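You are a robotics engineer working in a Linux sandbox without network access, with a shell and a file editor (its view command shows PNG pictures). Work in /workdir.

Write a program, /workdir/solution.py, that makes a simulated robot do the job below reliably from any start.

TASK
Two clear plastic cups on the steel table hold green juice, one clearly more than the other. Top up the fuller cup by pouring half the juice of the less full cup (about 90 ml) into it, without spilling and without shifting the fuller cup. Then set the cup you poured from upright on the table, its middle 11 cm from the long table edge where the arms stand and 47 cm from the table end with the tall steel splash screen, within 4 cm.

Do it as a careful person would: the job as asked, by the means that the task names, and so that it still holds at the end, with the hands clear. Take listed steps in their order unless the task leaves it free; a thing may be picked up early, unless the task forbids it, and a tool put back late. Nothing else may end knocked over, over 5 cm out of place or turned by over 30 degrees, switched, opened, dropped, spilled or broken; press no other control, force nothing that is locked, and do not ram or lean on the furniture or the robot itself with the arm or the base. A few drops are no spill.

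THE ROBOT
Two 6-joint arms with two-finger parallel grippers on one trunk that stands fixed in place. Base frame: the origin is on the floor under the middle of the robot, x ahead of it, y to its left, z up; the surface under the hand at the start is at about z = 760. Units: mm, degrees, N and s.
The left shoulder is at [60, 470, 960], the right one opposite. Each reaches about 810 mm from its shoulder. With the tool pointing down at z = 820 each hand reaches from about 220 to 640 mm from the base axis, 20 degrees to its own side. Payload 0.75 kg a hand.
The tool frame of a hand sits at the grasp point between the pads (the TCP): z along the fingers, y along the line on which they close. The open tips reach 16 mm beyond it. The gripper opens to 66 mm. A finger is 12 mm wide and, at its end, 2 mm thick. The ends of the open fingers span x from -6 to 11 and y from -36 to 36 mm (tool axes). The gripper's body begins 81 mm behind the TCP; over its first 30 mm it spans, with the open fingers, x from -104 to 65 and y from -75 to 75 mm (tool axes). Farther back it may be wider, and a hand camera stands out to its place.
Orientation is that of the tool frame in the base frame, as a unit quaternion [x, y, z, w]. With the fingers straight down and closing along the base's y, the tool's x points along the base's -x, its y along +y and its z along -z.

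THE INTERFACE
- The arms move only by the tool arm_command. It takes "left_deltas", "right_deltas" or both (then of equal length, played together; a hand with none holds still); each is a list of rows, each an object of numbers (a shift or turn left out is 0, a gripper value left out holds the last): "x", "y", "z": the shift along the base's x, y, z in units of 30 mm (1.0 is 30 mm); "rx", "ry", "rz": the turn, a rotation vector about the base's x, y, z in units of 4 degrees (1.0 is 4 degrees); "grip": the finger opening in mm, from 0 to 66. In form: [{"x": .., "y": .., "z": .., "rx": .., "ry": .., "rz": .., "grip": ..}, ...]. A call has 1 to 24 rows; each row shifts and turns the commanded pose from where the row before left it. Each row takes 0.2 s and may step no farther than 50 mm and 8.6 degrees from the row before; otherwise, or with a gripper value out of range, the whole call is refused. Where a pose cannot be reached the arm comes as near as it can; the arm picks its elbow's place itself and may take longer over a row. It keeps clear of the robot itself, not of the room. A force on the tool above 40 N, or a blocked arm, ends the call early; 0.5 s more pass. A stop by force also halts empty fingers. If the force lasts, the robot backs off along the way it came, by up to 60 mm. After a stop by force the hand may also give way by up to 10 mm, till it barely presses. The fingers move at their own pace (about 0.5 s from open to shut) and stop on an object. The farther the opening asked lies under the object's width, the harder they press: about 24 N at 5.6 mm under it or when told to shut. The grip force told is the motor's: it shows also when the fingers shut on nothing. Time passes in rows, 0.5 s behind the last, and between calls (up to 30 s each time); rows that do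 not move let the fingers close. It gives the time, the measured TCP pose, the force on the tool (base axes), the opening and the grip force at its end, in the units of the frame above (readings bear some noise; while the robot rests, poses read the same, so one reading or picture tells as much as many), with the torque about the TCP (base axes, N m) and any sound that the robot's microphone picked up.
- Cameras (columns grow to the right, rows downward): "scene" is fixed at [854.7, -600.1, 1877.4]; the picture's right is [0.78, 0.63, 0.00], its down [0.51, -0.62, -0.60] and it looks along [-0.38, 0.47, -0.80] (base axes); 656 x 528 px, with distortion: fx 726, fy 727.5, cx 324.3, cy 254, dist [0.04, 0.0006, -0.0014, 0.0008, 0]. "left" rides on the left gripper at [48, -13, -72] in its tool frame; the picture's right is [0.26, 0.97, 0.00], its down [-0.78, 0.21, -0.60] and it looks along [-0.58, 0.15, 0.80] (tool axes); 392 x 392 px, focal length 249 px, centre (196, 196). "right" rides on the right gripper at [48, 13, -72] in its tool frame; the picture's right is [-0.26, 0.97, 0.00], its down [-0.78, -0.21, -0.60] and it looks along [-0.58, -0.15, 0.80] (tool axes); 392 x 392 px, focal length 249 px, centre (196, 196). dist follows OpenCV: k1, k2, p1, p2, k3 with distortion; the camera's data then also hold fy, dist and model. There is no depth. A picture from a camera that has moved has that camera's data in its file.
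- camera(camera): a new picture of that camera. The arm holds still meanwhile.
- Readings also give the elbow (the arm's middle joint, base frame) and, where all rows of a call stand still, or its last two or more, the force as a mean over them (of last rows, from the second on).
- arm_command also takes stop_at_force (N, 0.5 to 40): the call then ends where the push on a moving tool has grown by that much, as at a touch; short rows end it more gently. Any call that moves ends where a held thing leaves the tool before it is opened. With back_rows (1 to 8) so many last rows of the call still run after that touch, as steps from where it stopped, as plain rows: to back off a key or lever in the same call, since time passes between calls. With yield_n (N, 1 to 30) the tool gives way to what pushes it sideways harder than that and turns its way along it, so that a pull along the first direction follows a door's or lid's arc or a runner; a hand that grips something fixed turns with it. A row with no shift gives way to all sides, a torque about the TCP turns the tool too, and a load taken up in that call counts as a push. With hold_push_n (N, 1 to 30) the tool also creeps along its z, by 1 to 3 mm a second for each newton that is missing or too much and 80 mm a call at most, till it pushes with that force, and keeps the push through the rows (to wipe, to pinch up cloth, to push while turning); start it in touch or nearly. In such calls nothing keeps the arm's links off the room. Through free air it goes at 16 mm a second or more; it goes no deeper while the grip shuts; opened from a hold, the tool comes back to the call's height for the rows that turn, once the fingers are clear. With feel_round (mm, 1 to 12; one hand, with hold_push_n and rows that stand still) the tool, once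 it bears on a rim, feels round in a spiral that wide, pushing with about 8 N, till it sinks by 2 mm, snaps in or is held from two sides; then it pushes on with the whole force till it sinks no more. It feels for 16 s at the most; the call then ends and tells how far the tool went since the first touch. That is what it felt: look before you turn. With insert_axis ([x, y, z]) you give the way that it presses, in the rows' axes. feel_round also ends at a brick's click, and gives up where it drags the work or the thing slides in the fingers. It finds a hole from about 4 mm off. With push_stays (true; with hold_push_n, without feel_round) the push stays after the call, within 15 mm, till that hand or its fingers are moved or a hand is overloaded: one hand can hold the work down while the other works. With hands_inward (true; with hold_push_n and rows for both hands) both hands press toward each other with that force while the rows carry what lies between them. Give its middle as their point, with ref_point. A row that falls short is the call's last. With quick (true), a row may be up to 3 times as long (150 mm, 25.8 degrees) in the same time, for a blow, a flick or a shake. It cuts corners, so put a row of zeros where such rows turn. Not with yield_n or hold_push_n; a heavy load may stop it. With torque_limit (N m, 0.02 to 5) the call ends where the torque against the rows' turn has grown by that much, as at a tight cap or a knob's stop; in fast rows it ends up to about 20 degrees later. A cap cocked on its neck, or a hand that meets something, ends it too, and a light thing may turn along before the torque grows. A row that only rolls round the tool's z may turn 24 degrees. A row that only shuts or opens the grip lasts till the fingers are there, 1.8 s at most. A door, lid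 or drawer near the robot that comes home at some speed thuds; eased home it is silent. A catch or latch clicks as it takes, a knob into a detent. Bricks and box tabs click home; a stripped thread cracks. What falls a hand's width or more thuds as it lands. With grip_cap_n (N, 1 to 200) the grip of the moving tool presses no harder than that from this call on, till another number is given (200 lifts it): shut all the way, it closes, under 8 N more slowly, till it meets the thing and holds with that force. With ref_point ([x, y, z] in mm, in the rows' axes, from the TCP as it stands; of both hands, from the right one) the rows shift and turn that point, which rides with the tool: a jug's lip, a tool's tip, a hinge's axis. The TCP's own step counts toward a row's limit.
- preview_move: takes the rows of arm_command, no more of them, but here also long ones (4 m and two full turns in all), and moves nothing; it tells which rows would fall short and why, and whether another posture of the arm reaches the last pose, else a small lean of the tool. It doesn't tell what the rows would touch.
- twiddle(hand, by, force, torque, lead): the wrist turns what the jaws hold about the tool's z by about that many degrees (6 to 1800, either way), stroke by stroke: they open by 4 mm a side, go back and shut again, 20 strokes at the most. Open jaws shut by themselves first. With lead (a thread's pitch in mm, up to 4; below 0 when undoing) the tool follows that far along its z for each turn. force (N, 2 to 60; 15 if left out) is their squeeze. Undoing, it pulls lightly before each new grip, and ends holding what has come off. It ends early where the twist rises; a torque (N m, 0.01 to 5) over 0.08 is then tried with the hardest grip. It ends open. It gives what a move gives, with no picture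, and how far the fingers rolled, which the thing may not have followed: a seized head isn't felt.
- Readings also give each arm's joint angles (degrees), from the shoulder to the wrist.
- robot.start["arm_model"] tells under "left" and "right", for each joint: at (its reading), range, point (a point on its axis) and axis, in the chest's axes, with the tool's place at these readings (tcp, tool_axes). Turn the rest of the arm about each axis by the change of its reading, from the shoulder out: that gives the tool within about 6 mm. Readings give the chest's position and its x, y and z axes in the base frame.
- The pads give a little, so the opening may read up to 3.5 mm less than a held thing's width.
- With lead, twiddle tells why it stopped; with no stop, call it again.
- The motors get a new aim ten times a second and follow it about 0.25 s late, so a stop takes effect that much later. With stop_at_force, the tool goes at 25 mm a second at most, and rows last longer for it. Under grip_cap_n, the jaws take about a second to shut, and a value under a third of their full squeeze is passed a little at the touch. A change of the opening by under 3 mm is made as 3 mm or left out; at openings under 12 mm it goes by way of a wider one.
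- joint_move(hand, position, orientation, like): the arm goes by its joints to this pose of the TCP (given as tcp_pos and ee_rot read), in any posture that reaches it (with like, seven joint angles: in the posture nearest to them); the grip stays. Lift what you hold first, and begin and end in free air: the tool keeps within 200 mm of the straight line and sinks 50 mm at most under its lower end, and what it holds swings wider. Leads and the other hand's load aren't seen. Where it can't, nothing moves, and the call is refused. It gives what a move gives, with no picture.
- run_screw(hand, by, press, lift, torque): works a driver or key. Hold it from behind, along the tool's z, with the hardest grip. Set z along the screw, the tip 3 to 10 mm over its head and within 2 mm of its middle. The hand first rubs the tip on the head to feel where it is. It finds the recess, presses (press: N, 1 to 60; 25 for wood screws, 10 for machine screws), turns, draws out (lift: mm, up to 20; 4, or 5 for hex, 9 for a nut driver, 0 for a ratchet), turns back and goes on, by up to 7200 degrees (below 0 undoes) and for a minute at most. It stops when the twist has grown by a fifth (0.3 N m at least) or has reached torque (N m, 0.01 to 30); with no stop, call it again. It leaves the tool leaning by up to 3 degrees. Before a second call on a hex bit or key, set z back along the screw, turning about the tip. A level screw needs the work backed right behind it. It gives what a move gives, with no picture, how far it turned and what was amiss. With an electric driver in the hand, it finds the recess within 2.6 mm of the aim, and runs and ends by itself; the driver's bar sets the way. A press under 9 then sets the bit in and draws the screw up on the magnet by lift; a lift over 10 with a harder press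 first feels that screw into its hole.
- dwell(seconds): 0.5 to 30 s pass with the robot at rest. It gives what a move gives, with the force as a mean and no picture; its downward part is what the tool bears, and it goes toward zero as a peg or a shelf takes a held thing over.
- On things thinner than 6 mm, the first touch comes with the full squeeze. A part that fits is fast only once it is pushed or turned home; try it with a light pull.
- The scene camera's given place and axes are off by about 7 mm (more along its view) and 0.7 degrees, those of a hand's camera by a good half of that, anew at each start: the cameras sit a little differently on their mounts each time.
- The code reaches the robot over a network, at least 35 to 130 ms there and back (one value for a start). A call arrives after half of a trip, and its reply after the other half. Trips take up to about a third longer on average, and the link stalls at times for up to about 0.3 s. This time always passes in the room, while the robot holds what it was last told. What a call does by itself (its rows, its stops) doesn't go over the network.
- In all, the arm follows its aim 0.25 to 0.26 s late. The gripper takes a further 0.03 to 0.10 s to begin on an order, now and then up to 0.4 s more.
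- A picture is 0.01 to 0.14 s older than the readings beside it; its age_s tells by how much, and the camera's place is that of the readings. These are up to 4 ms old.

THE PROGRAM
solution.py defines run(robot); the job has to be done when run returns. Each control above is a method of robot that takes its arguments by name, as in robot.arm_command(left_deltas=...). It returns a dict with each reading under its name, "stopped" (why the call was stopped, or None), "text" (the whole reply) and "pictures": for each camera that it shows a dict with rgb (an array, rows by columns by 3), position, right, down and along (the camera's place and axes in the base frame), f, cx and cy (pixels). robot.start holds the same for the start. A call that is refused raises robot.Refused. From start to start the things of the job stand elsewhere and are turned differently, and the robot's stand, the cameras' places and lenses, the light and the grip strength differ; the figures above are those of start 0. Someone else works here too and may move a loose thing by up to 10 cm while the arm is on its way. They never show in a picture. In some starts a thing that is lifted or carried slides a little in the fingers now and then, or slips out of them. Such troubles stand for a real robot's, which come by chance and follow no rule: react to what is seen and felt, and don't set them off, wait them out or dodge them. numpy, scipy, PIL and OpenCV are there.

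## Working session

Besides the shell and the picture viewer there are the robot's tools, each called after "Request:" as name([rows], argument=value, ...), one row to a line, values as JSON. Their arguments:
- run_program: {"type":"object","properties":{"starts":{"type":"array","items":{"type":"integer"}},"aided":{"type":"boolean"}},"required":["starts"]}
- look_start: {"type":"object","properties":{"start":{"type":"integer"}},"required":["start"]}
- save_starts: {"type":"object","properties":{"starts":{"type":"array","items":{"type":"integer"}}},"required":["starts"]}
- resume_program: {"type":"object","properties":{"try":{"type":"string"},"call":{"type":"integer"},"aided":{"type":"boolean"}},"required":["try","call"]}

Start 0 reads:
t: 0.0
left_tcp_pos: [271.3, 102.5, 1090.8]
left_ee_rot: [0.001, 1.0, 0.005, -0.004]
left_contact_force: [0.1, -0.7, 0.2]
left_ft_torque: [0.07, -0.01, 0.01]
left_finger_gap: 66.0
left_grasp_force: 0.0
left_joint angles: [60.1, 14.2, 0.0, 65.4, 0.1, 101.2, 60.0]
left_elbow: [126.0, 356.0, 1236.0]
right_tcp_pos: [310.1, -171.6, 1091.3]
right_ee_rot: [-0.001, 1.0, -0.005, -0.003]
right_contact_force: [0.2, -0.1, -0.4]
right_ft_torque: [0.03, 0.02, 0.0]
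right_finger_gap: 66.0
right_grasp_force: 0.0
right_joint angles: [50.1, 6.8, 0.0, 75.5, 0.0, 98.4, 49.9]
right_elbow: [120.8, -396.9, 1250.9]
chest position: [-0.1, -0.1, 960.0]
chest axes: [[1.0, -0.0002, 0.0], [0.0002, 1.0, 0.0], [0.0, 0.0, 1.0]]
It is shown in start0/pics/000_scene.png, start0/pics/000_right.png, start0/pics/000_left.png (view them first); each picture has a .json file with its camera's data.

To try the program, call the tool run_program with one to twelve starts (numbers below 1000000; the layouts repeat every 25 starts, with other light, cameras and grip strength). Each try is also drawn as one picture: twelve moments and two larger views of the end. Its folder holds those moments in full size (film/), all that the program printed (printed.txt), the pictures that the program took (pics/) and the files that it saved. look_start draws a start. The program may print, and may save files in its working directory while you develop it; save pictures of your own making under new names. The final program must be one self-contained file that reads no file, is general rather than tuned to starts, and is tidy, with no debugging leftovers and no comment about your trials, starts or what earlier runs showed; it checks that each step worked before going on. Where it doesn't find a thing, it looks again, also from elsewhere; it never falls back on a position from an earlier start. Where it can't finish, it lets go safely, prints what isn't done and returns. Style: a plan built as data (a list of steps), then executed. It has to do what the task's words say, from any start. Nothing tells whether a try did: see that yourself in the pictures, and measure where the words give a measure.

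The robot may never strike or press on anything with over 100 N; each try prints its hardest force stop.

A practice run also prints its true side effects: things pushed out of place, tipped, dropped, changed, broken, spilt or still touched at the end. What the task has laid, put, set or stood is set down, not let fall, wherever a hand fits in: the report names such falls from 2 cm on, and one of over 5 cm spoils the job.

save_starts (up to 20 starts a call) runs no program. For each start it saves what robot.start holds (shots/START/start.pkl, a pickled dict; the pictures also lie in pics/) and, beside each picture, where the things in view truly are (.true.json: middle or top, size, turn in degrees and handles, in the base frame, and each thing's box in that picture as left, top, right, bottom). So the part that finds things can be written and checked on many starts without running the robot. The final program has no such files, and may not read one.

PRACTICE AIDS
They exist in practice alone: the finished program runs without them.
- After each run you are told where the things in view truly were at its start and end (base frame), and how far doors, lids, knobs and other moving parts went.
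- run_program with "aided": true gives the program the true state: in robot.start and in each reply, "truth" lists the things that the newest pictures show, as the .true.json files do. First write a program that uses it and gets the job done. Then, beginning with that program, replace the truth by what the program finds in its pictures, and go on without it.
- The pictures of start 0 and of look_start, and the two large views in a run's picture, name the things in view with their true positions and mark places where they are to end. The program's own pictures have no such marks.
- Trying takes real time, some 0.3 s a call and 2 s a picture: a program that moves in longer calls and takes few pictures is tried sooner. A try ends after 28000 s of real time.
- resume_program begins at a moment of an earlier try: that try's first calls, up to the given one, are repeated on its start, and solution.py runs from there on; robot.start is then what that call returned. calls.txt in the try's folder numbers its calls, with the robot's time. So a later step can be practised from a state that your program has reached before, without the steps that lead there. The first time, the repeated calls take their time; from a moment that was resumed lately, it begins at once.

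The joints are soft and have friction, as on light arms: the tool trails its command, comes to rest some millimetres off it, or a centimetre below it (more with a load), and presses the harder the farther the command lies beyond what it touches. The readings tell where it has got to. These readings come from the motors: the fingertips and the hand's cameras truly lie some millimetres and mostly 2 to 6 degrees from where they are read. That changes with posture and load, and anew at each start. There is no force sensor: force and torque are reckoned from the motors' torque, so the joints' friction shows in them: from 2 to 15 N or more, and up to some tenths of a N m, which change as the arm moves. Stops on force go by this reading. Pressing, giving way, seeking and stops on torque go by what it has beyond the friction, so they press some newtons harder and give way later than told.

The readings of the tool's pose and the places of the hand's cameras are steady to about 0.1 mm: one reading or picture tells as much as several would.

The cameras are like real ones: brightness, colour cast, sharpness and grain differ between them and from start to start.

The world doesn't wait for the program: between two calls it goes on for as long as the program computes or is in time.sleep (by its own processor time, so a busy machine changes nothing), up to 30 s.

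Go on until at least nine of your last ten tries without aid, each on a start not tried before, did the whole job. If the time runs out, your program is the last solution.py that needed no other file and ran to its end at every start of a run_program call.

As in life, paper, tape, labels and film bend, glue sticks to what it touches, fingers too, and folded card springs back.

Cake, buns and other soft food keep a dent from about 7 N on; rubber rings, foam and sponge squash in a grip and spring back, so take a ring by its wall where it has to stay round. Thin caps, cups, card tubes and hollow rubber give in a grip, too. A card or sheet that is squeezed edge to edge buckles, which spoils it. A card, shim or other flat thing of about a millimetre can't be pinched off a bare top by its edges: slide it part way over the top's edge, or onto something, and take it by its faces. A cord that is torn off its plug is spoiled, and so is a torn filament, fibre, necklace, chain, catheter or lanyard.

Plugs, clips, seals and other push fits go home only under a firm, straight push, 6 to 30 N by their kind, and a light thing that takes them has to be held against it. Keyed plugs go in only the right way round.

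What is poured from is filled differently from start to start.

```bash
cd /workdir; ls -laR . | head -50; cat start0/pics/*.json; nproc; free -g; python3 -c "import cv2, scipy, numpy; print(cv2.__version__, scipy.__version__, numpy.__version__)"
```

```text
.:
total 16
drwxr-xr-x  4 agent agent 4096 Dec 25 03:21 .
drwxr-xr-x 22 root  root  4096 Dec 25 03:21 ..
drwxr-xr-x  2 agent agent 4096 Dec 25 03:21 pics
drwxr-xr-x  3 agent agent 4096 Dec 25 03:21 start0

./pics:
total 8
drwxr-xr-x 2 agent agent 4096 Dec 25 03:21 .
drwxr-xr-x 4 agent agent 4096 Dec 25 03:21 ..

./start0:
total 12
drwxr-xr-x 3 agent agent 4096 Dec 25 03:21 .
drwxr-xr-x 4 agent agent 4096 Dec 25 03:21 ..
drwxr-xr-x 2 agent agent 4096 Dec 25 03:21 pics

./start0/pics:
total 984
drwxr-xr-x 2 agent agent   4096 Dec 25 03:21 .
drwxr-xr-x 3 agent agent   4096 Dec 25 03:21 ..
-rw-r--r-- 1 agent agent    195 Jan  1  1970 000_left.json
-rw-r--r-- 1 agent agent 215979 Jan  1  1970 000_left.png
-rw-r--r-- 1 agent agent    199 Jan  1  1970 000_right.json
-rw-r--r-- 1 agent agent 238179 Jan  1  1970 000_right.png
-rw-r--r-- 1 agent agent    270 Jan  1  1970 000_scene.json
-rw-r--r-- 1 agent agent 524655 Jan  1  1970 000_scene.png
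{"position": [223.9, 88.9, 1163.4], "right": [-0.2556, 0.9667, 0.0116], "down": [0.7804, 0.1993, 0.5927], "along": [0.5706, 0.1607, -0.8053], "f": 248.8, "cx": 196.0, "cy": 196.0, "age_s": 0.052}{"position": [262.0, -158.5, 1164.4], "right": [0.2535, 0.9672, -0.0117], "down": [0.7805, -0.1974, 0.5931], "along": [0.5714, -0.1594, -0.8051], "f": 248.8, "cx": 196.0, "cy": 196.0, "age_s": 0.022}{"position": [854.7, -600.1, 1877.4], "right": [0.7756, 0.6312, 0.0], "down": [0.505, -0.6205, -0.5999], "along": [-0.3787, 0.4653, -0.8001], "f": 726.0, "cx": 324.3, "cy": 254.0, "fy": 727.5, "dist": [0.04, 0.0006, -0.0014, 0.0008, 0], "model": "radial", "age_s": 0.08}2
               total        used        free      shared  buff/cache   available
Mem:               3           0           3           0           0           3
Swap:              0           0           0
4.12.0 1.16.1 2.3.5
```

View /workdir/start0/pics/000_scene.png

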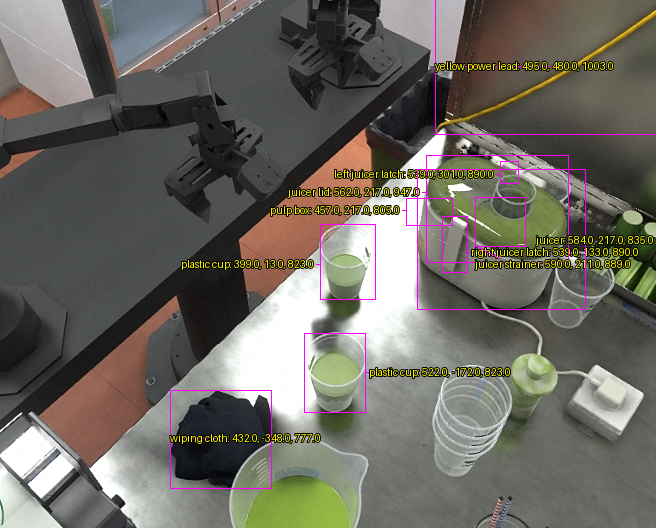

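View /workdir/start0/pics/000_right.png

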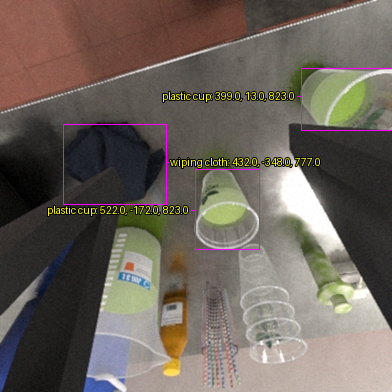

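View /workdir/start0/pics/000_left.png

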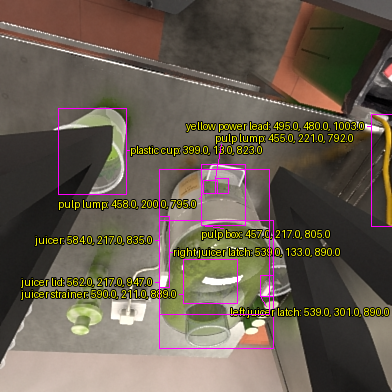

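Request:
save_starts(starts=[0,1,2,3,4,5,6,7,8,9,10,11,12,13,14])

```text
shots/0: start.pkl, pics/000_scene.true.json, pics/000_right.true.json, pics/000_left.true.json
shots/1: start.pkl, pics/000_scene.true.json, pics/000_right.true.json, pics/000_left.true.json
shots/2: start.pkl, pics/000_scene.true.json, pics/000_right.true.json, pics/000_left.true.json
shots/3: start.pkl, pics/000_scene.true.json, pics/000_right.true.json, pics/000_left.true.json
shots/4: start.pkl, pics/000_scene.true.json, pics/000_right.true.json, pics/000_left.true.json
shots/5: start.pkl, pics/000_scene.true.json, pics/000_right.true.json, pics/000_left.true.json
shots/6: start.pkl, pics/000_scene.true.json, pics/000_right.true.json, pics/000_left.true.json
shots/7: start.pkl, pics/000_scene.true.json, pics/000_right.true.json, pics/000_left.true.json
shots/8: start.pkl, pics/000_scene.true.json, pics/000_right.true.json, pics/000_left.true.json
shots/9: start.pkl, pics/000_scene.true.json, pics/000_right.true.json, pics/000_left.true.json
shots/10: start.pkl, pics/000_scene.true.json, pics/000_right.true.json, pics/000_left.true.json
shots/11: start.pkl, pics/000_scene.true.json, pics/000_right.true.json, pics/000_left.true.json
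shots/12: start.pkl, pics/000_scene.true.json, pics/000_right.true.json, pics/000_left.true.json
shots/13: start.pkl, pics/000_scene.true.json, pics/000_right.true.json, pics/000_left.true.json
shots/14: start.pkl, pics/000_scene.true.json, pics/000_right.true.json, pics/000_left.true.json
```

Request:
look_start(start=1)

```text
t: 0.0
left_tcp_pos: [275.3, 91.9, 1090.0]
left_ee_rot: [0.0, 1.0, 0.006, -0.004]
left_contact_force: [-0.2, -0.1, 0.2]
left_ft_torque: [-0.01, -0.01, 0.0]
left_finger_gap: 66.0
left_grasp_force: 0.1
left_joint angles: [60.3, 16.9, 0.0, 61.6, 0.1, 102.3, 60.2]
left_elbow: [131.0, 344.8, 1230.0]
right_tcp_pos: [308.8, -173.5, 1091.9]
right_ee_rot: [0.0, 1.0, -0.003, -0.004]
right_contact_force: [0.7, 0.0, 0.1]
right_ft_torque: [-0.05, 0.02, -0.03]
right_finger_gap: 66.0
right_grasp_force: 0.1
right_joint angles: [50.0, 6.2, 0.0, 76.2, 0.1, 98.2, 49.9]
right_elbow: [119.2, -400.1, 1252.0]
chest position: [0.0, -0.1, 960.0]
chest axes: [[1.0, 0.0, 0.0], [0.0, 1.0, 0.0], [0.0, 0.0, 1.0]]
pictures: runs/002_start1/pics/000_scene.png, runs/002_start1/pics/000_right.png, runs/002_start1/pics/000_left.png
```

```bash
cd /workdir; ls -R shots/0 runs; cat shots/0/pics/000_scene.true.json; echo; python3 -c "
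import pickle
d=pickle.load(open('shots/0/start.pkl','rb'))
for k,v in d.items():
    if k=='pictures':
        for c,p in v.items():
            print(c,{a:(b if a!='rgb' else b.shape) for a,b in p.items()})
    else: print(k,':',v)
"
```

```text
runs:
002_start1

runs/002_start1:
pics

runs/002_start1/pics:
000_left.json
000_left.png
000_right.json
000_right.png
000_scene.json
000_scene.png

shots/0:
pics
start.pkl

shots/0/pics:
000_left.json
000_left.png
000_left.true.json
000_right.json
000_right.png
000_right.true.json
000_scene.json
000_scene.png
000_scene.true.json
{"time_s": 0.0, "things": [{"name": "plastic cup", "centre": [399.0, 13.0, 823.0], "size": [95.0, 95.0, 125.0], "yaw": 128.0, "tilt": 0, "foot_top_z": [760.0, 885.0], "box": [320, 224, 375, 299]}, {"name": "plastic cup", "centre": [522.0, -172.0, 823.0], "size": [95.0, 95.0, 125.0], "yaw": -53.0, "tilt": 0, "foot_top_z": [760.0, 885.0], "box": [304, 333, 365, 412]}, {"name": "steel table", "top": [610.0, -50.0, 760.0], "size": [940.0, 580.0], "yaw": -90.0}, {"name": "right juicer latch", "centre": [539.0, 133.0, 890.0], "handles": [[539.0, 133.0, 932.0]], "moves": "turns", "axis": [1.0, 0.0, 0.0], "pivot": [539.0, 134.0, 819.0], "now": 0.0, "shut_open": [0.0, 28.0], "box": [442, 216, 467, 272]}, {"name": "juicer lid", "centre": [562.0, 217.0, 947.0], "size": [162.0, 254.0, 90.0], "yaw": -90.0, "tilt": 0, "foot_top_z": [902.0, 992.0], "box": [426, 155, 568, 262]}, {"name": "pulp lump", "centre": [458.0, 200.0, 795.0], "size": [26.0, 26.0, 18.0], "yaw": 160.0, "tilt": 9, "foot_top_z": [784.0, 806.0]}, {"name": "pulp lump", "centre": [455.0, 221.0, 792.0], "size": [26.0, 26.0, 18.0], "yaw": 99.0, "tilt": 20, "foot_top_z": [778.0, 806.0]}, {"name": "pulp box", "centre": [457.0, 217.0, 805.0], "size": [68.0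, 99.0, 72.0], "yaw": -90.0, "tilt": 0, "foot_top_z": [769.0, 841.0], "handles": [[417.0, 217.0, 807.0]], "box": [406, 198, 452, 225]}, {"name": "left juicer latch", "centre": [539.0, 301.0, 890.0], "handles": [[539.0, 301.0, 932.0]], "moves": "turns", "axis": [-1.0, 0.0, 0.0], "pivot": [539.0, 300.0, 819.0], "now": 0.0, "shut_open": [0.0, 28.0], "box": [500, 161, 518, 183]}, {"name": "wiping cloth", "centre": [432.0, -348.0, 777.0], "corners": [[518.0, -375.0, 764.0], [440.0, -251.0, 768.0], [367.0, -293.0, 768.0], [416.0, -436.0, 761.0]], "top_z": 829.0, "own_corners": [[451.0, -413.0, 761.0], [510.0, -340.0, 763.0], [424.0, -252.0, 761.0], [384.0, -370.0, 761.0]], "lies_open": 0.23, "box": [170, 390, 271, 488]}, {"name": "juicer strainer", "centre": [590.0, 211.0, 889.0], "size": [114.0, 111.0, 38.0], "yaw": -90.0, "tilt": 0, "foot_top_z": [870.0, 908.0], "box": [475, 197, 525, 246]}, {"name": "juicer", "centre": [584.0, 217.0, 835.0], "size": [155.0, 300.0, 150.0], "yaw": -90.0, "tilt": 0, "foot_top_z": [760.0, 910.0], "box": [417, 169, 585, 309]}, {"name": "yellow power lead", "centre": [495.0, 480.0, 1003.0], "corners": [[690.0, 480.0, 1300.0], [690.0, 480.0, 1300.0], [292.0, 480.0, 720.0], [292.0, 480.0, 720.0]], "top_z": 1300.0, "box": [435, -1, 672, 134]}]}
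stopped : None
text : t: 0.0
left_tcp_pos: [271.3, 102.5, 1090.8]
left_ee_rot: [0.001, 1.0, 0.005, -0.004]
left_contact_force: [0.1, -0.7, 0.2]
left_ft_torque: [0.07, -0.01, 0.01]
left_finger_gap: 66.0
left_grasp_force: 0.0
left_joint angles: [60.1, 14.2, 0.0, 65.4, 0.1, 101.2, 60.0]
left_elbow: [126.0, 356.0, 1236.0]
right_tcp_pos: [310.1, -171.6, 1091.3]
right_ee_rot: [-0.001, 1.0, -0.005, -0.003]
right_contact_force: [0.2, -0.1, -0.4]
right_ft_torque: [0.03, 0.02, 0.0]
right_finger_gap: 66.0
right_grasp_force: 0.0
right_joint angles: [50.1, 6.8, 0.0, 75.5, 0.0, 98.4, 49.9]
right_elbow: [120.8, -396.9, 1250.9]
chest position: [-0.1, -0.1, 960.0]
chest axes: [[1.0, -0.0002, 0.0], [0.0002, 1.0, 0.0], [0.0, 0.0, 1.0]]
t : 0.0
left_tcp_pos : [271.3, 102.5, 1090.8]
left_ee_rot : [0.001, 1.0, 0.005, -0.004]
left_contact_force : [0.1, -0.7, 0.2]
left_ft_torque : [0.07, -0.01, 0.01]
left_finger_gap : 66.0
left_grasp_force : 0.0
left_joint angles : [60.1, 14.2, 0.0, 65.4, 0.1, 101.2, 60.0]
left_elbow : [126.0, 356.0, 1236.0]
right_tcp_pos : [310.1, -171.6, 1091.3]
right_ee_rot : [-0.001, 1.0, -0.005, -0.003]
right_contact_force : [0.2, -0.1, -0.4]
right_ft_torque : [0.03, 0.02, 0.0]
right_finger_gap : 66.0
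right_grasp_force : 0.0
right_joint angles : [50.1, 6.8, 0.0, 75.5, 0.0, 98.4, 49.9]
right_elbow : [120.8, -396.9, 1250.9]
chest position : [-0.1, -0.1, 960.0]
chest axes : [[1.0, -0.0002, 0.0], [0.0002, 1.0, 0.0], [0.0, 0.0, 1.0]]
scene {'position': array([ 854.7, -600.1, 1877.4]), 'right': array([0.7756, 0.6312, 0.    ]), 'down': array([ 0.505 , -0.6205, -0.5999]), 'along': array([-0.3787,  0.4653, -0.8001]), 'f': 726.0, 'cx': 324.3, 'cy': 254.0, 'fy': 727.5, 'dist': array([ 0.04  ,  0.0006, -0.0014,  0.0008,  0.    ]), 'model': 'radial', 'age_s': 0.08, 'rgb': (528, 656, 3)}
right {'position': array([ 262. , -158.5, 1164.4]), 'right': array([ 0.2535,  0.9672, -0.0117]), 'down': array([ 0.7805, -0.1974,  0.5931]), 'along': array([ 0.5714, -0.1594, -0.8051]), 'f': 248.8, 'cx': 196.0, 'cy': 196.0, 'age_s': 0.022, 'rgb': (392, 392, 3)}
left {'position': array([ 223.9,   88.9, 1163.4]), 'right': array([-0.2556,  0.9667,  0.0116]), 'down': array([0.7804, 0.1993, 0.5927]), 'along': array([ 0.5706,  0.1607, -0.8053]), 'f': 248.8, 'cx': 196.0, 'cy': 196.0, 'age_s': 0.052, 'rgb': (392, 392, 3)}
arm_model : {'left': {'at': [60.06, 14.21, 0.0, 65.37, 0.1, 101.17, 59.96], 'range': [[-175.0, 175.0], [-104.0, 70.0], [0.0, 0.0], [2.0, 178.0], [-175.0, 175.0], [-105.0, 126.0], [-175.0, 175.0]], 'point': [[60.0, 470.0, -48.0], [60.0, 470.0, 0.0], [60.0, 470.0, 0.0], [125.6, 356.2, 276.2], [223.7, 185.7, 312.4], [272.8, 100.5, 330.5], [272.0, 101.6, 225.7]], 'axis': [[0.0, 0.0, -1.0], [0.8666, 0.4991, 0.0], [0.0, 0.0, 0.0], [0.8666, 0.4991, 0.0], [-0.4908, 0.8523, -0.1809], [0.8667, 0.4988, -0.0018], [0.008, -0.0104, 0.9999]], 'slides': [False, False, False, False, False, False, False], 'tcp': [271.3, 102.6, 130.7], 'tool_axes': [[-1.0, 0.0012, 0.0073], [0.0013, 0.9999, 0.0104], [-0.0073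, 0.0104, -0.9999]]}, 'right': {'at': [50.06, 6.8, 0.0, 75.51, -0.02, 98.4, 49.93], 'range': [[-175.0, 175.0], [-104.0, 70.0], [0.0, 0.0], [2.0, 178.0], [-175.0, 175.0], [-105.0, 126.0], [-175.0, 175.0]], 'point': [[60.0, -470.0, -48.1], [60.0, -470.0, 0.0], [60.0, -470.0, 0.0], [120.8, -397.4, 290.8], [248.0, -245.4, 317.6], [311.6, -169.5, 330.9], [310.8, -170.5, 226.2]], 'axis': [[0.0, 0.0, 1.0], [-0.7667, 0.642, 0.0], [0.0, 0.0, 0.0], [-0.7667, 0.642, 0.0], [0.6362, 0.7598, 0.1337], [-0.7667, 0.642, -0.0004], [-0.0076, -0.0098, -0.9999]], 'slides': [False, False, False, False, False, False, False], 'tcp': [310.2, -171.4, 131.2], 'tool_axes': [[-1.0, -0.0014, 0.0069], [-0.0014, 1.0, -0.0098], [-0.0068, -0.0098, -0.9999]]}}
```

Request:
save_starts(starts=[15,16,17,18,19,20,21,22,23,24,25,26,27,28,29,30,31,32,33,34])

```text
shots/15: start.pkl, pics/000_scene.true.json, pics/000_right.true.json, pics/000_left.true.json
shots/16: start.pkl, pics/000_scene.true.json, pics/000_right.true.json, pics/000_left.true.json
shots/17: start.pkl, pics/000_scene.true.json, pics/000_right.true.json, pics/000_left.true.json
shots/18: start.pkl, pics/000_scene.true.json, pics/000_right.true.json, pics/000_left.true.json
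shots/19: start.pkl, pics/000_scene.true.json, pics/000_right.true.json, pics/000_left.true.json
shots/20: start.pkl, pics/000_scene.true.json, pics/000_right.true.json, pics/000_left.true.json
shots/21: start.pkl, pics/000_scene.true.json, pics/000_right.true.json, pics/000_left.true.json
shots/22: start.pkl, pics/000_scene.true.json, pics/000_right.true.json, pics/000_left.true.json
shots/23: start.pkl, pics/000_scene.true.json, pics/000_right.true.json, pics/000_left.true.json
shots/24: start.pkl, pics/000_scene.true.json, pics/000_right.true.json, pics/000_left.true.json
shots/25: start.pkl, pics/000_scene.true.json, pics/000_right.true.json, pics/000_left.true.json
shots/26: start.pkl, pics/000_scene.true.json, pics/000_right.true.json, pics/000_left.true.json
shots/27: start.pkl, pics/000_scene.true.json, pics/000_right.true.json, pics/000_left.true.json
shots/28: start.pkl, pics/000_scene.true.json, pics/000_right.true.json, pics/000_left.true.json
shots/29: start.pkl, pics/000_scene.true.json, pics/000_right.true.json, pics/000_left.true.json
shots/30: start.pkl, pics/000_scene.true.json, pics/000_right.true.json, pics/000_left.true.json
shots/31: start.pkl, pics/000_scene.true.json, pics/000_right.true.json, pics/000_left.true.json
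shots/32: start.pkl, pics/000_scene.true.json, pics/000_right.true.json, pics/000_left.true.json
shots/33: start.pkl, pics/000_scene.true.json, pics/000_right.true.json, pics/000_left.true.json
shots/34: start.pkl, pics/000_scene.true.json, pics/000_right.true.json, pics/000_left.true.json
```

View /workdir/runs/002_start1/pics/000_scene.png

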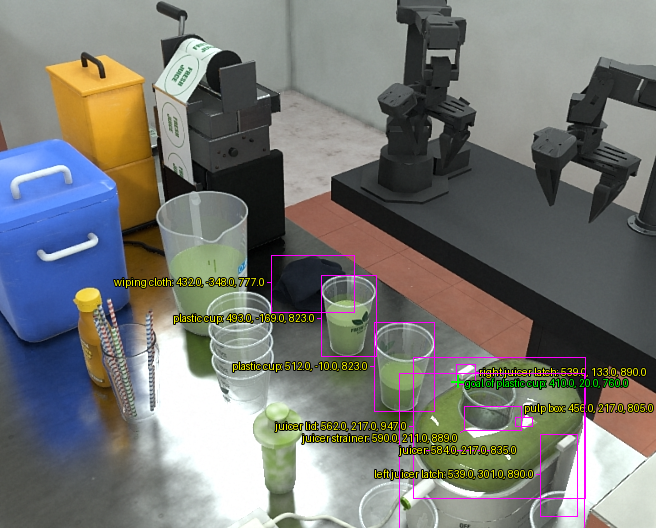

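```bash
cd /workdir; cat > summ.py <<'E'
import pickle, json, numpy as np, glob, os
for s in sorted(int(x) for x in os.listdir('shots')):
    d=pickle.load(open(f'shots/{s}/start.pkl','rb'))
    cups={}; other={}
    for c in ['scene','left','right']:
        t=json.load(open(f'shots/{s}/pics/000_{c}.true.json'))
        for th in t['things']:
            if th['name']=='plastic cup': cups[tuple(th['centre'])]=th['size']
            elif th['name'] in('steel table','juicer','wiping cloth') or 'goal' in th['name']: other[th['name']]=(th.get('top') or th.get('centre'),th.get('size'),th.get('yaw'))
    p=d['pictures']['scene']
    print(s,list(cups), other.get('steel table'), other.get('juicer',[0])[0], other.get('wiping cloth',[0])[0],'cam',p['position'],p['f'],p['rgb'].shape[:2], d['chest position'], d['left_tcp_pos'],d['right_tcp_pos'], d['arm_model']['right']['point'][1])
E
python3 summ.py
python3 - <<'E'
from PIL import Image
import pickle
for k in range(3):
    W=Image.new('RGB',(656*3,528*3))
    for i in range(9):
        s=k*9+i
        im=Image.fromarray(pickle.load(open(f'/workdir/shots/{s}/start.pkl','rb'))['pictures']['scene']['rgb'])
        W.paste(im,((i%3)*656,(i//3)*528))
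    W.save(f'/workdir/pics/m{k}.png')
E
```

```text
0 [(399.0, 13.0, 823.0), (522.0, -172.0, 823.0)] ([610.0, -50.0, 760.0], [940.0, 580.0], -90.0) [584.0, 217.0, 835.0] [432.0, -348.0, 777.0] cam [ 854.7 -600.1 1877.4] 726.0 (528, 656) [-0.1, -0.1, 960.0] [271.3, 102.5, 1090.8] [310.1, -171.6, 1091.3] [60.0, -470.0, 0.0]
1 [(512.0, -10.0, 823.0), (493.0, -169.0, 823.0)] ([610.0, -50.0, 760.0], [940.0, 580.0], -90.0) [584.0, 217.0, 835.0] [432.0, -348.0, 777.0] cam [1161.6  582.  1614.7] 709.5 (528, 656) [0.0, -0.1, 960.0] [275.3, 91.9, 1090.0] [308.8, -173.5, 1091.9] [60.0, -470.0, 0.0]
2 [(363.0, 90.0, 823.0), (402.0, -130.0, 823.0)] ([560.0, 0.0, 760.0], [940.0, 580.0], -90.0) [534.0, 267.0, 835.0] [382.0, -298.0, 777.0] cam [1239.3  300.9 1713.2] 565.4 (528, 656) [-0.0, -0.1, 960.1] [273.6, 98.0, 1091.1] [269.7, -107.1, 1091.6] [60.0, -470.0, 0.0]
3 [(405.0, -38.0, 823.0), (503.0, -187.0, 823.0)] ([610.0, -50.0, 760.0], [940.0, 580.0], -90.0) [584.0, 217.0, 835.0] [432.0, -348.0, 777.0] cam [1254.6  547.3 1542.8] 726.0 (528, 656) [0.0, 0.1, 960.1] [280.2, 74.5, 1090.2] [316.4, -159.0, 1091.6] [60.0, -470.0, 0.0]
4 [(301.0, 83.0, 823.0), (465.0, -100.0, 823.0), (685.0, -86.0, 914.0)] ([560.0, 0.0, 760.0], [940.0, 580.0], -90.0) [534.0, 267.0, 835.0] [382.0, -298.0, 777.0] cam [ 940.  -431.4 1887.3] 726.0 (528, 656) [-0.1, 0.1, 960.0] [269.0, 108.8, 1131.3] [277.8, -84.4, 1090.2] [60.0, -470.0, 0.0]
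5 [(300.0, 32.0, 823.0), (416.0, -127.0, 823.0)] ([560.0, 0.0, 760.0], [940.0, 580.0], -90.0) [534.0, 267.0, 835.0] [382.0, -298.0, 777.0] cam [ 822.8  639.  1816.5] 726.0 (528, 656) [-0.1, -0.2, 959.9] [268.8, 107.8, 1091.1] [267.4, -112.3, 1091.2] [60.0, -470.0, 0.0]
6 [(391.0, 170.0, 823.0), (440.0, -40.0, 823.0), (541.0, 454.0, 823.0)] ([560.0, 50.0, 760.0], [940.0, 580.0], -90.0) [534.0, 317.0, 835.0] [382.0, -248.0, 777.0] cam [1370.8  -32.4 1613.9] 645.8 (528, 656) [-0.0, -0.1, 959.9] [325.2, 264.3, 1115.7] [280.9, -72.1, 1117.4] [60.0, -470.0, 0.0]
7 [(508.0, 54.0, 823.0), (440.0, -129.0, 823.0), (541.0, 404.0, 823.0), (685.0, -86.0, 914.0)] ([560.0, 0.0, 760.0], [940.0, 580.0], -90.0) [534.0, 267.0, 835.0] [382.0, -298.0, 777.0] cam [1184.  -107.3 1817.5] 560.5 (528, 656) [-0.1, 0.1, 959.9] [313.8, 165.3, 1091.3] [273.8, -96.1, 1091.0] [60.0, -470.0, 0.0]
8 [(348.0, 38.0, 823.0), (514.0, -117.0, 823.0)] ([610.0, 0.0, 760.0], [940.0, 580.0], -90.0) [584.0, 267.0, 835.0] [432.0, -298.0, 777.0] cam [1105.   394.9 1832. ] 580.8 (528, 656) [-0.1, -0.0, 960.1] [270.0, 107.2, 1090.7] [312.9, -166.6, 1090.6] [60.0, -470.0, 0.0]
9 [(328.0, 99.0, 823.0), (404.0, -51.0, 823.0), (685.0, -36.0, 914.0)] ([560.0, 50.0, 760.0], [940.0, 580.0], -90.0) [534.0, 317.0, 835.0] [382.0, -248.0, 777.0] cam [ 539.8  883.2 1703.7] 726.0 (528, 656) [-0.0, -0.2, 960.1] [296.4, 194.2, 1091.4] [283.4, -59.9, 1090.1] [60.0, -470.0, 0.0]
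10 [(408.0, 51.0, 823.0), (477.0, -117.0, 823.0), (541.0, 404.0, 823.0)] ([560.0, 0.0, 760.0], [940.0, 580.0], -90.0) [534.0, 267.0, 835.0] [382.0, -298.0, 777.0] cam [1448.    53.1 2056.8] 726.0 (528, 656) [-0.2, 0.0, 959.9] [314.6, 162.4, 1091.3] [260.2, -127.7, 1091.1] [60.0, -470.0, 0.0]
11 [(465.0, 32.0, 823.0), (501.0, -115.0, 823.0)] ([660.0, 0.0, 760.0], [940.0, 580.0], -90.0) 0 [482.0, -298.0, 777.0] cam [1012.8 -492.3 1863.5] 726.0 (528, 656) [-0.1, 0.0, 960.1] [271.6, 103.0, 1127.0] [273.9, -95.6, 1091.0] [60.0, -470.0, 0.0]
12 [(310.0, 79.0, 823.0), (467.0, -124.0, 823.0), (685.0, -86.0, 914.0), (541.0, 404.0, 823.0)] ([560.0, 0.0, 760.0], [940.0, 580.0], -90.0) [534.0, 267.0, 835.0] [382.0, -298.0, 777.0] cam [1213.3   -2.2 1795.2] 628.5 (528, 656) [-0.0, -0.1, 960.1] [313.2, 167.3, 1131.5] [275.8, -89.5, 1090.3] [60.0, -470.0, 0.0]
13 [(310.0, 74.0, 823.0), (393.0, -92.0, 823.0)] ([560.0, 0.0, 760.0], [940.0, 580.0], -90.0) [534.0, 267.0, 835.0] [382.0, -298.0, 777.0] cam [1091.7  -56.3 1893.6] 604.4 (528, 656) [0.0, 0.0, 960.0] [310.6, 169.7, 1133.5] [266.3, -114.8, 1090.9] [60.0, -470.0, 0.0]
14 [(382.0, 136.0, 823.0), (448.0, -22.0, 823.0)] ([610.0, 100.0, 760.0], [940.0, 580.0], -90.0) 0 [432.0, -198.0, 777.0] cam [1448.4  150.2 1568.7] 592.3 (528, 656) [-0.1, -0.1, 960.0] [275.5, 223.4, 1142.6] [282.8, -64.0, 1090.1] [60.0, -470.0, 0.0]
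15 [(407.0, 100.0, 823.0), (471.0, -108.0, 823.0), (685.0, -86.0, 914.0)] ([560.0, 0.0, 760.0], [940.0, 580.0], -90.0) [534.0, 267.0, 835.0] [382.0, -298.0, 777.0] cam [1309.8   56.6 1695.7] 613.1 (528, 656) [-0.1, -0.0, 960.1] [262.1, 124.8, 1090.8] [278.2, -82.9, 1091.1] [60.0, -470.0, 0.0]
16 [(354.0, 42.0, 823.0), (494.0, -130.0, 823.0), (685.0, -86.0, 914.0)] ([560.0, 0.0, 760.0], [940.0, 580.0], -90.0) [534.0, 267.0, 835.0] [382.0, -298.0, 777.0] cam [1173.6  510.  1659. ] 563.8 (528, 656) [-0.0, 0.0, 960.1] [269.1, 108.9, 1091.2] [273.8, -94.7, 1091.6] [60.0, -470.0, 0.0]
17 [(555.0, 205.0, 823.0), (439.0, -7.0, 823.0)] ([610.0, 100.0, 760.0], [940.0, 580.0], -90.0) [584.0, 367.0, 835.0] [432.0, -198.0, 777.0] cam [1282.6  541.2 1644.8] 552.1 (528, 656) [0.2, 0.1, 960.2] [308.7, 283.0, 1118.4] [284.2, -60.4, 1090.5] [60.0, -470.0, 0.0]
18 [(353.0, 48.0, 823.0), (493.0, -133.0, 823.0)] ([560.0, 0.0, 760.0], [940.0, 580.0], -90.0) [534.0, 267.0, 835.0] [382.0, -298.0, 777.0] cam [  70.7  829.4 2099.9] 701.1 (528, 656) [0.0, 0.1, 960.0] [259.1, 130.9, 1123.4] [263.1, -121.7, 1133.3] [60.0, -470.0, 0.0]
19 [(480.0, 100.0, 823.0), (469.0, -99.0, 823.0), (541.0, 404.0, 823.0), (685.0, -86.0, 914.0)] ([560.0, 0.0, 760.0], [940.0, 580.0], -90.0) [534.0, 267.0, 835.0] [382.0, -298.0, 777.0] cam [1063.8 -758.4 1510.7] 726.0 (528, 656) [-0.1, 0.0, 959.9] [300.8, 187.1, 1092.2] [276.5, -87.4, 1090.4] [60.0, -470.0, 0.0]
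20 [(316.0, 108.0, 823.0), (403.0, -52.0, 823.0), (541.0, 454.0, 823.0), (685.0, -36.0, 914.0)] ([560.0, 50.0, 760.0], [940.0, 580.0], -90.0) [534.0, 317.0, 835.0] [382.0, -248.0, 777.0] cam [1298.1  290.8 1663.8] 565.6 (528, 656) [-0.2, 0.3, 960.0] [334.8, 251.4, 1092.1] [281.5, -69.4, 1090.1] [60.0, -470.0, 0.0]
21 [(410.0, -46.0, 823.0), (597.0, -156.0, 823.0)] ([660.0, -50.0, 760.0], [940.0, 580.0], -90.0) 0 [482.0, -348.0, 777.0] cam [ 918.1 -735.2 1778.2] 726.0 (528, 656) [-0.0, 0.1, 960.0] [275.5, 92.6, 1090.4] [298.9, -190.7, 1091.8] [60.0, -470.0, 0.0]
22 [(449.0, 79.0, 823.0), (465.0, -61.0, 823.0), (541.0, 454.0, 823.0), (685.0, -36.0, 914.0)] ([560.0, 50.0, 760.0], [940.0, 580.0], -90.0) [534.0, 317.0, 835.0] [382.0, -248.0, 777.0] cam [ 749.9 -593.  1830. ] 726.0 (528, 656) [-0.0, -0.1, 960.0] [301.7, 186.4, 1091.9] [278.0, -83.4, 1090.9] [60.0, -470.0, 0.0]
23 [(388.0, 43.0, 823.0), (456.0, -92.0, 823.0)] ([610.0, 50.0, 760.0], [940.0, 580.0], -90.0) 0 [432.0, -248.0, 777.0] cam [ 940.1  693.1 1773.6] 726.0 (528, 656) [-0.1, -0.0, 960.0] [270.2, 105.5, 1091.2] [278.9, -79.5, 1090.8] [60.0, -470.0, 0.0]
24 [(507.0, 127.0, 823.0), (417.0, -93.0, 823.0), (685.0, -36.0, 914.0)] ([560.0, 50.0, 760.0], [940.0, 580.0], -90.0) [534.0, 317.0, 835.0] [382.0, -248.0, 777.0] cam [1699.6 -135.9 1732.6] 726.0 (528, 656) [0.2, 0.0, 960.0] [291.8, 201.2, 1123.9] [282.3, -64.0, 1089.7] [60.0, -470.0, 0.0]
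25 [(399.0, 13.0, 823.0), (522.0, -172.0, 823.0)] ([610.0, -50.0, 760.0], [940.0, 580.0], -90.0) [584.0, 217.0, 835.0] [432.0, -348.0, 777.0] cam [ -19.9 1009.1 1803.9] 704.8 (528, 656) [-0.0, -0.2, 960.2] [275.6, 91.8, 1090.7] [257.7, -132.5, 1113.9] [60.0, -470.0, 0.0]
26 [(512.0, -10.0, 823.0), (493.0, -169.0, 823.0)] ([610.0, -50.0, 760.0], [940.0, 580.0], -90.0) [584.0, 217.0, 835.0] [432.0, -348.0, 777.0] cam [1147.8  428.2 1751.8] 577.5 (528, 656) [-0.1, -0.0, 960.1] [272.6, 98.9, 1090.4] [261.0, -126.3, 1091.2] [60.0, -470.0, 0.0]
27 [(363.0, 90.0, 823.0), (402.0, -130.0, 823.0), (685.0, -86.0, 914.0)] ([560.0, 0.0, 760.0], [940.0, 580.0], -90.0) [534.0, 267.0, 835.0] [382.0, -298.0, 777.0] cam [ 950.5  668.6 1712.3] 726.0 (528, 656) [0.1, -0.0, 960.1] [263.5, 121.7, 1091.8] [278.6, -80.0, 1090.8] [60.0, -470.0, 0.0]
28 [(405.0, -38.0, 823.0), (503.0, -187.0, 823.0)] ([610.0, -50.0, 760.0], [940.0, 580.0], -90.0) [584.0, 217.0, 835.0] [432.0, -348.0, 777.0] cam [1536.6  686.  1709.4] 726.0 (528, 656) [-0.0, -0.0, 960.0] [285.8, 51.8, 1089.8] [286.3, -208.8, 1135.9] [60.0, -470.0, 0.0]
29 [(301.0, 83.0, 823.0), (465.0, -100.0, 823.0)] ([560.0, 0.0, 760.0], [940.0, 580.0], -90.0) [534.0, 267.0, 835.0] [382.0, -298.0, 777.0] cam [ 789.3 -758.  1724.3] 726.0 (528, 656) [0.2, -0.1, 959.8] [267.3, 112.6, 1115.9] [266.8, -114.9, 1090.8] [60.0, -470.0, 0.0]
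30 [(300.0, 32.0, 823.0), (416.0, -127.0, 823.0), (541.0, 404.0, 823.0)] ([560.0, 0.0, 760.0], [940.0, 580.0], -90.0) [534.0, 267.0, 835.0] [382.0, -298.0, 777.0] cam [1381.3   94.5 1582.2] 579.8 (528, 656) [0.1, -0.0, 959.9] [315.0, 161.6, 1091.3] [307.7, -175.8, 1135.6] [60.0, -470.0, 0.0]
31 [(391.0, 170.0, 823.0), (440.0, -40.0, 823.0), (685.0, -36.0, 914.0), (693.0, 317.0, 823.0), (685.0, -36.0, 884.0)] ([560.0, 50.0, 760.0], [940.0, 580.0], -90.0) [534.0, 317.0, 835.0] [382.0, -248.0, 777.0] cam [ 847.4 -776.3 1598.1] 726.0 (528, 656) [-0.2, -0.1, 960.0] [346.3, 235.7, 1092.1] [288.0, -36.5, 1089.3] [60.0, -470.0, 0.0]
32 [(508.0, 54.0, 823.0), (440.0, -129.0, 823.0)] ([560.0, 0.0, 760.0], [940.0, 580.0], -90.0) [534.0, 267.0, 835.0] [382.0, -298.0, 777.0] cam [1163.   215.8 1813.8] 585.2 (528, 656) [-0.0, -0.0, 959.9] [263.1, 122.6, 1091.4] [271.5, -103.1, 1113.4] [60.0, -470.0, 0.0]
33 [(348.0, 38.0, 823.0), (514.0, -117.0, 823.0)] ([610.0, 0.0, 760.0], [940.0, 580.0], -90.0) [584.0, 267.0, 835.0] [432.0, -298.0, 777.0] cam [ 198.1  576.6 1890. ] 538.3 (528, 656) [-0.0, 0.0, 960.1] [277.5, 86.9, 1090.7] [274.5, -94.0, 1090.4] [60.0, -470.0, 0.0]
34 [(328.0, 99.0, 823.0), (404.0, -51.0, 823.0), (685.0, -36.0, 914.0)] ([560.0, 50.0, 760.0], [940.0, 580.0], -90.0) [534.0, 317.0, 835.0] [382.0, -248.0, 777.0] cam [1929.6  -52.6 2114.2] 726.0 (528, 656) [-0.1, 0.0, 960.1] [314.0, 164.2, 1091.0] [280.9, -73.1, 1090.5] [60.0, -470.0, 0.0]
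```

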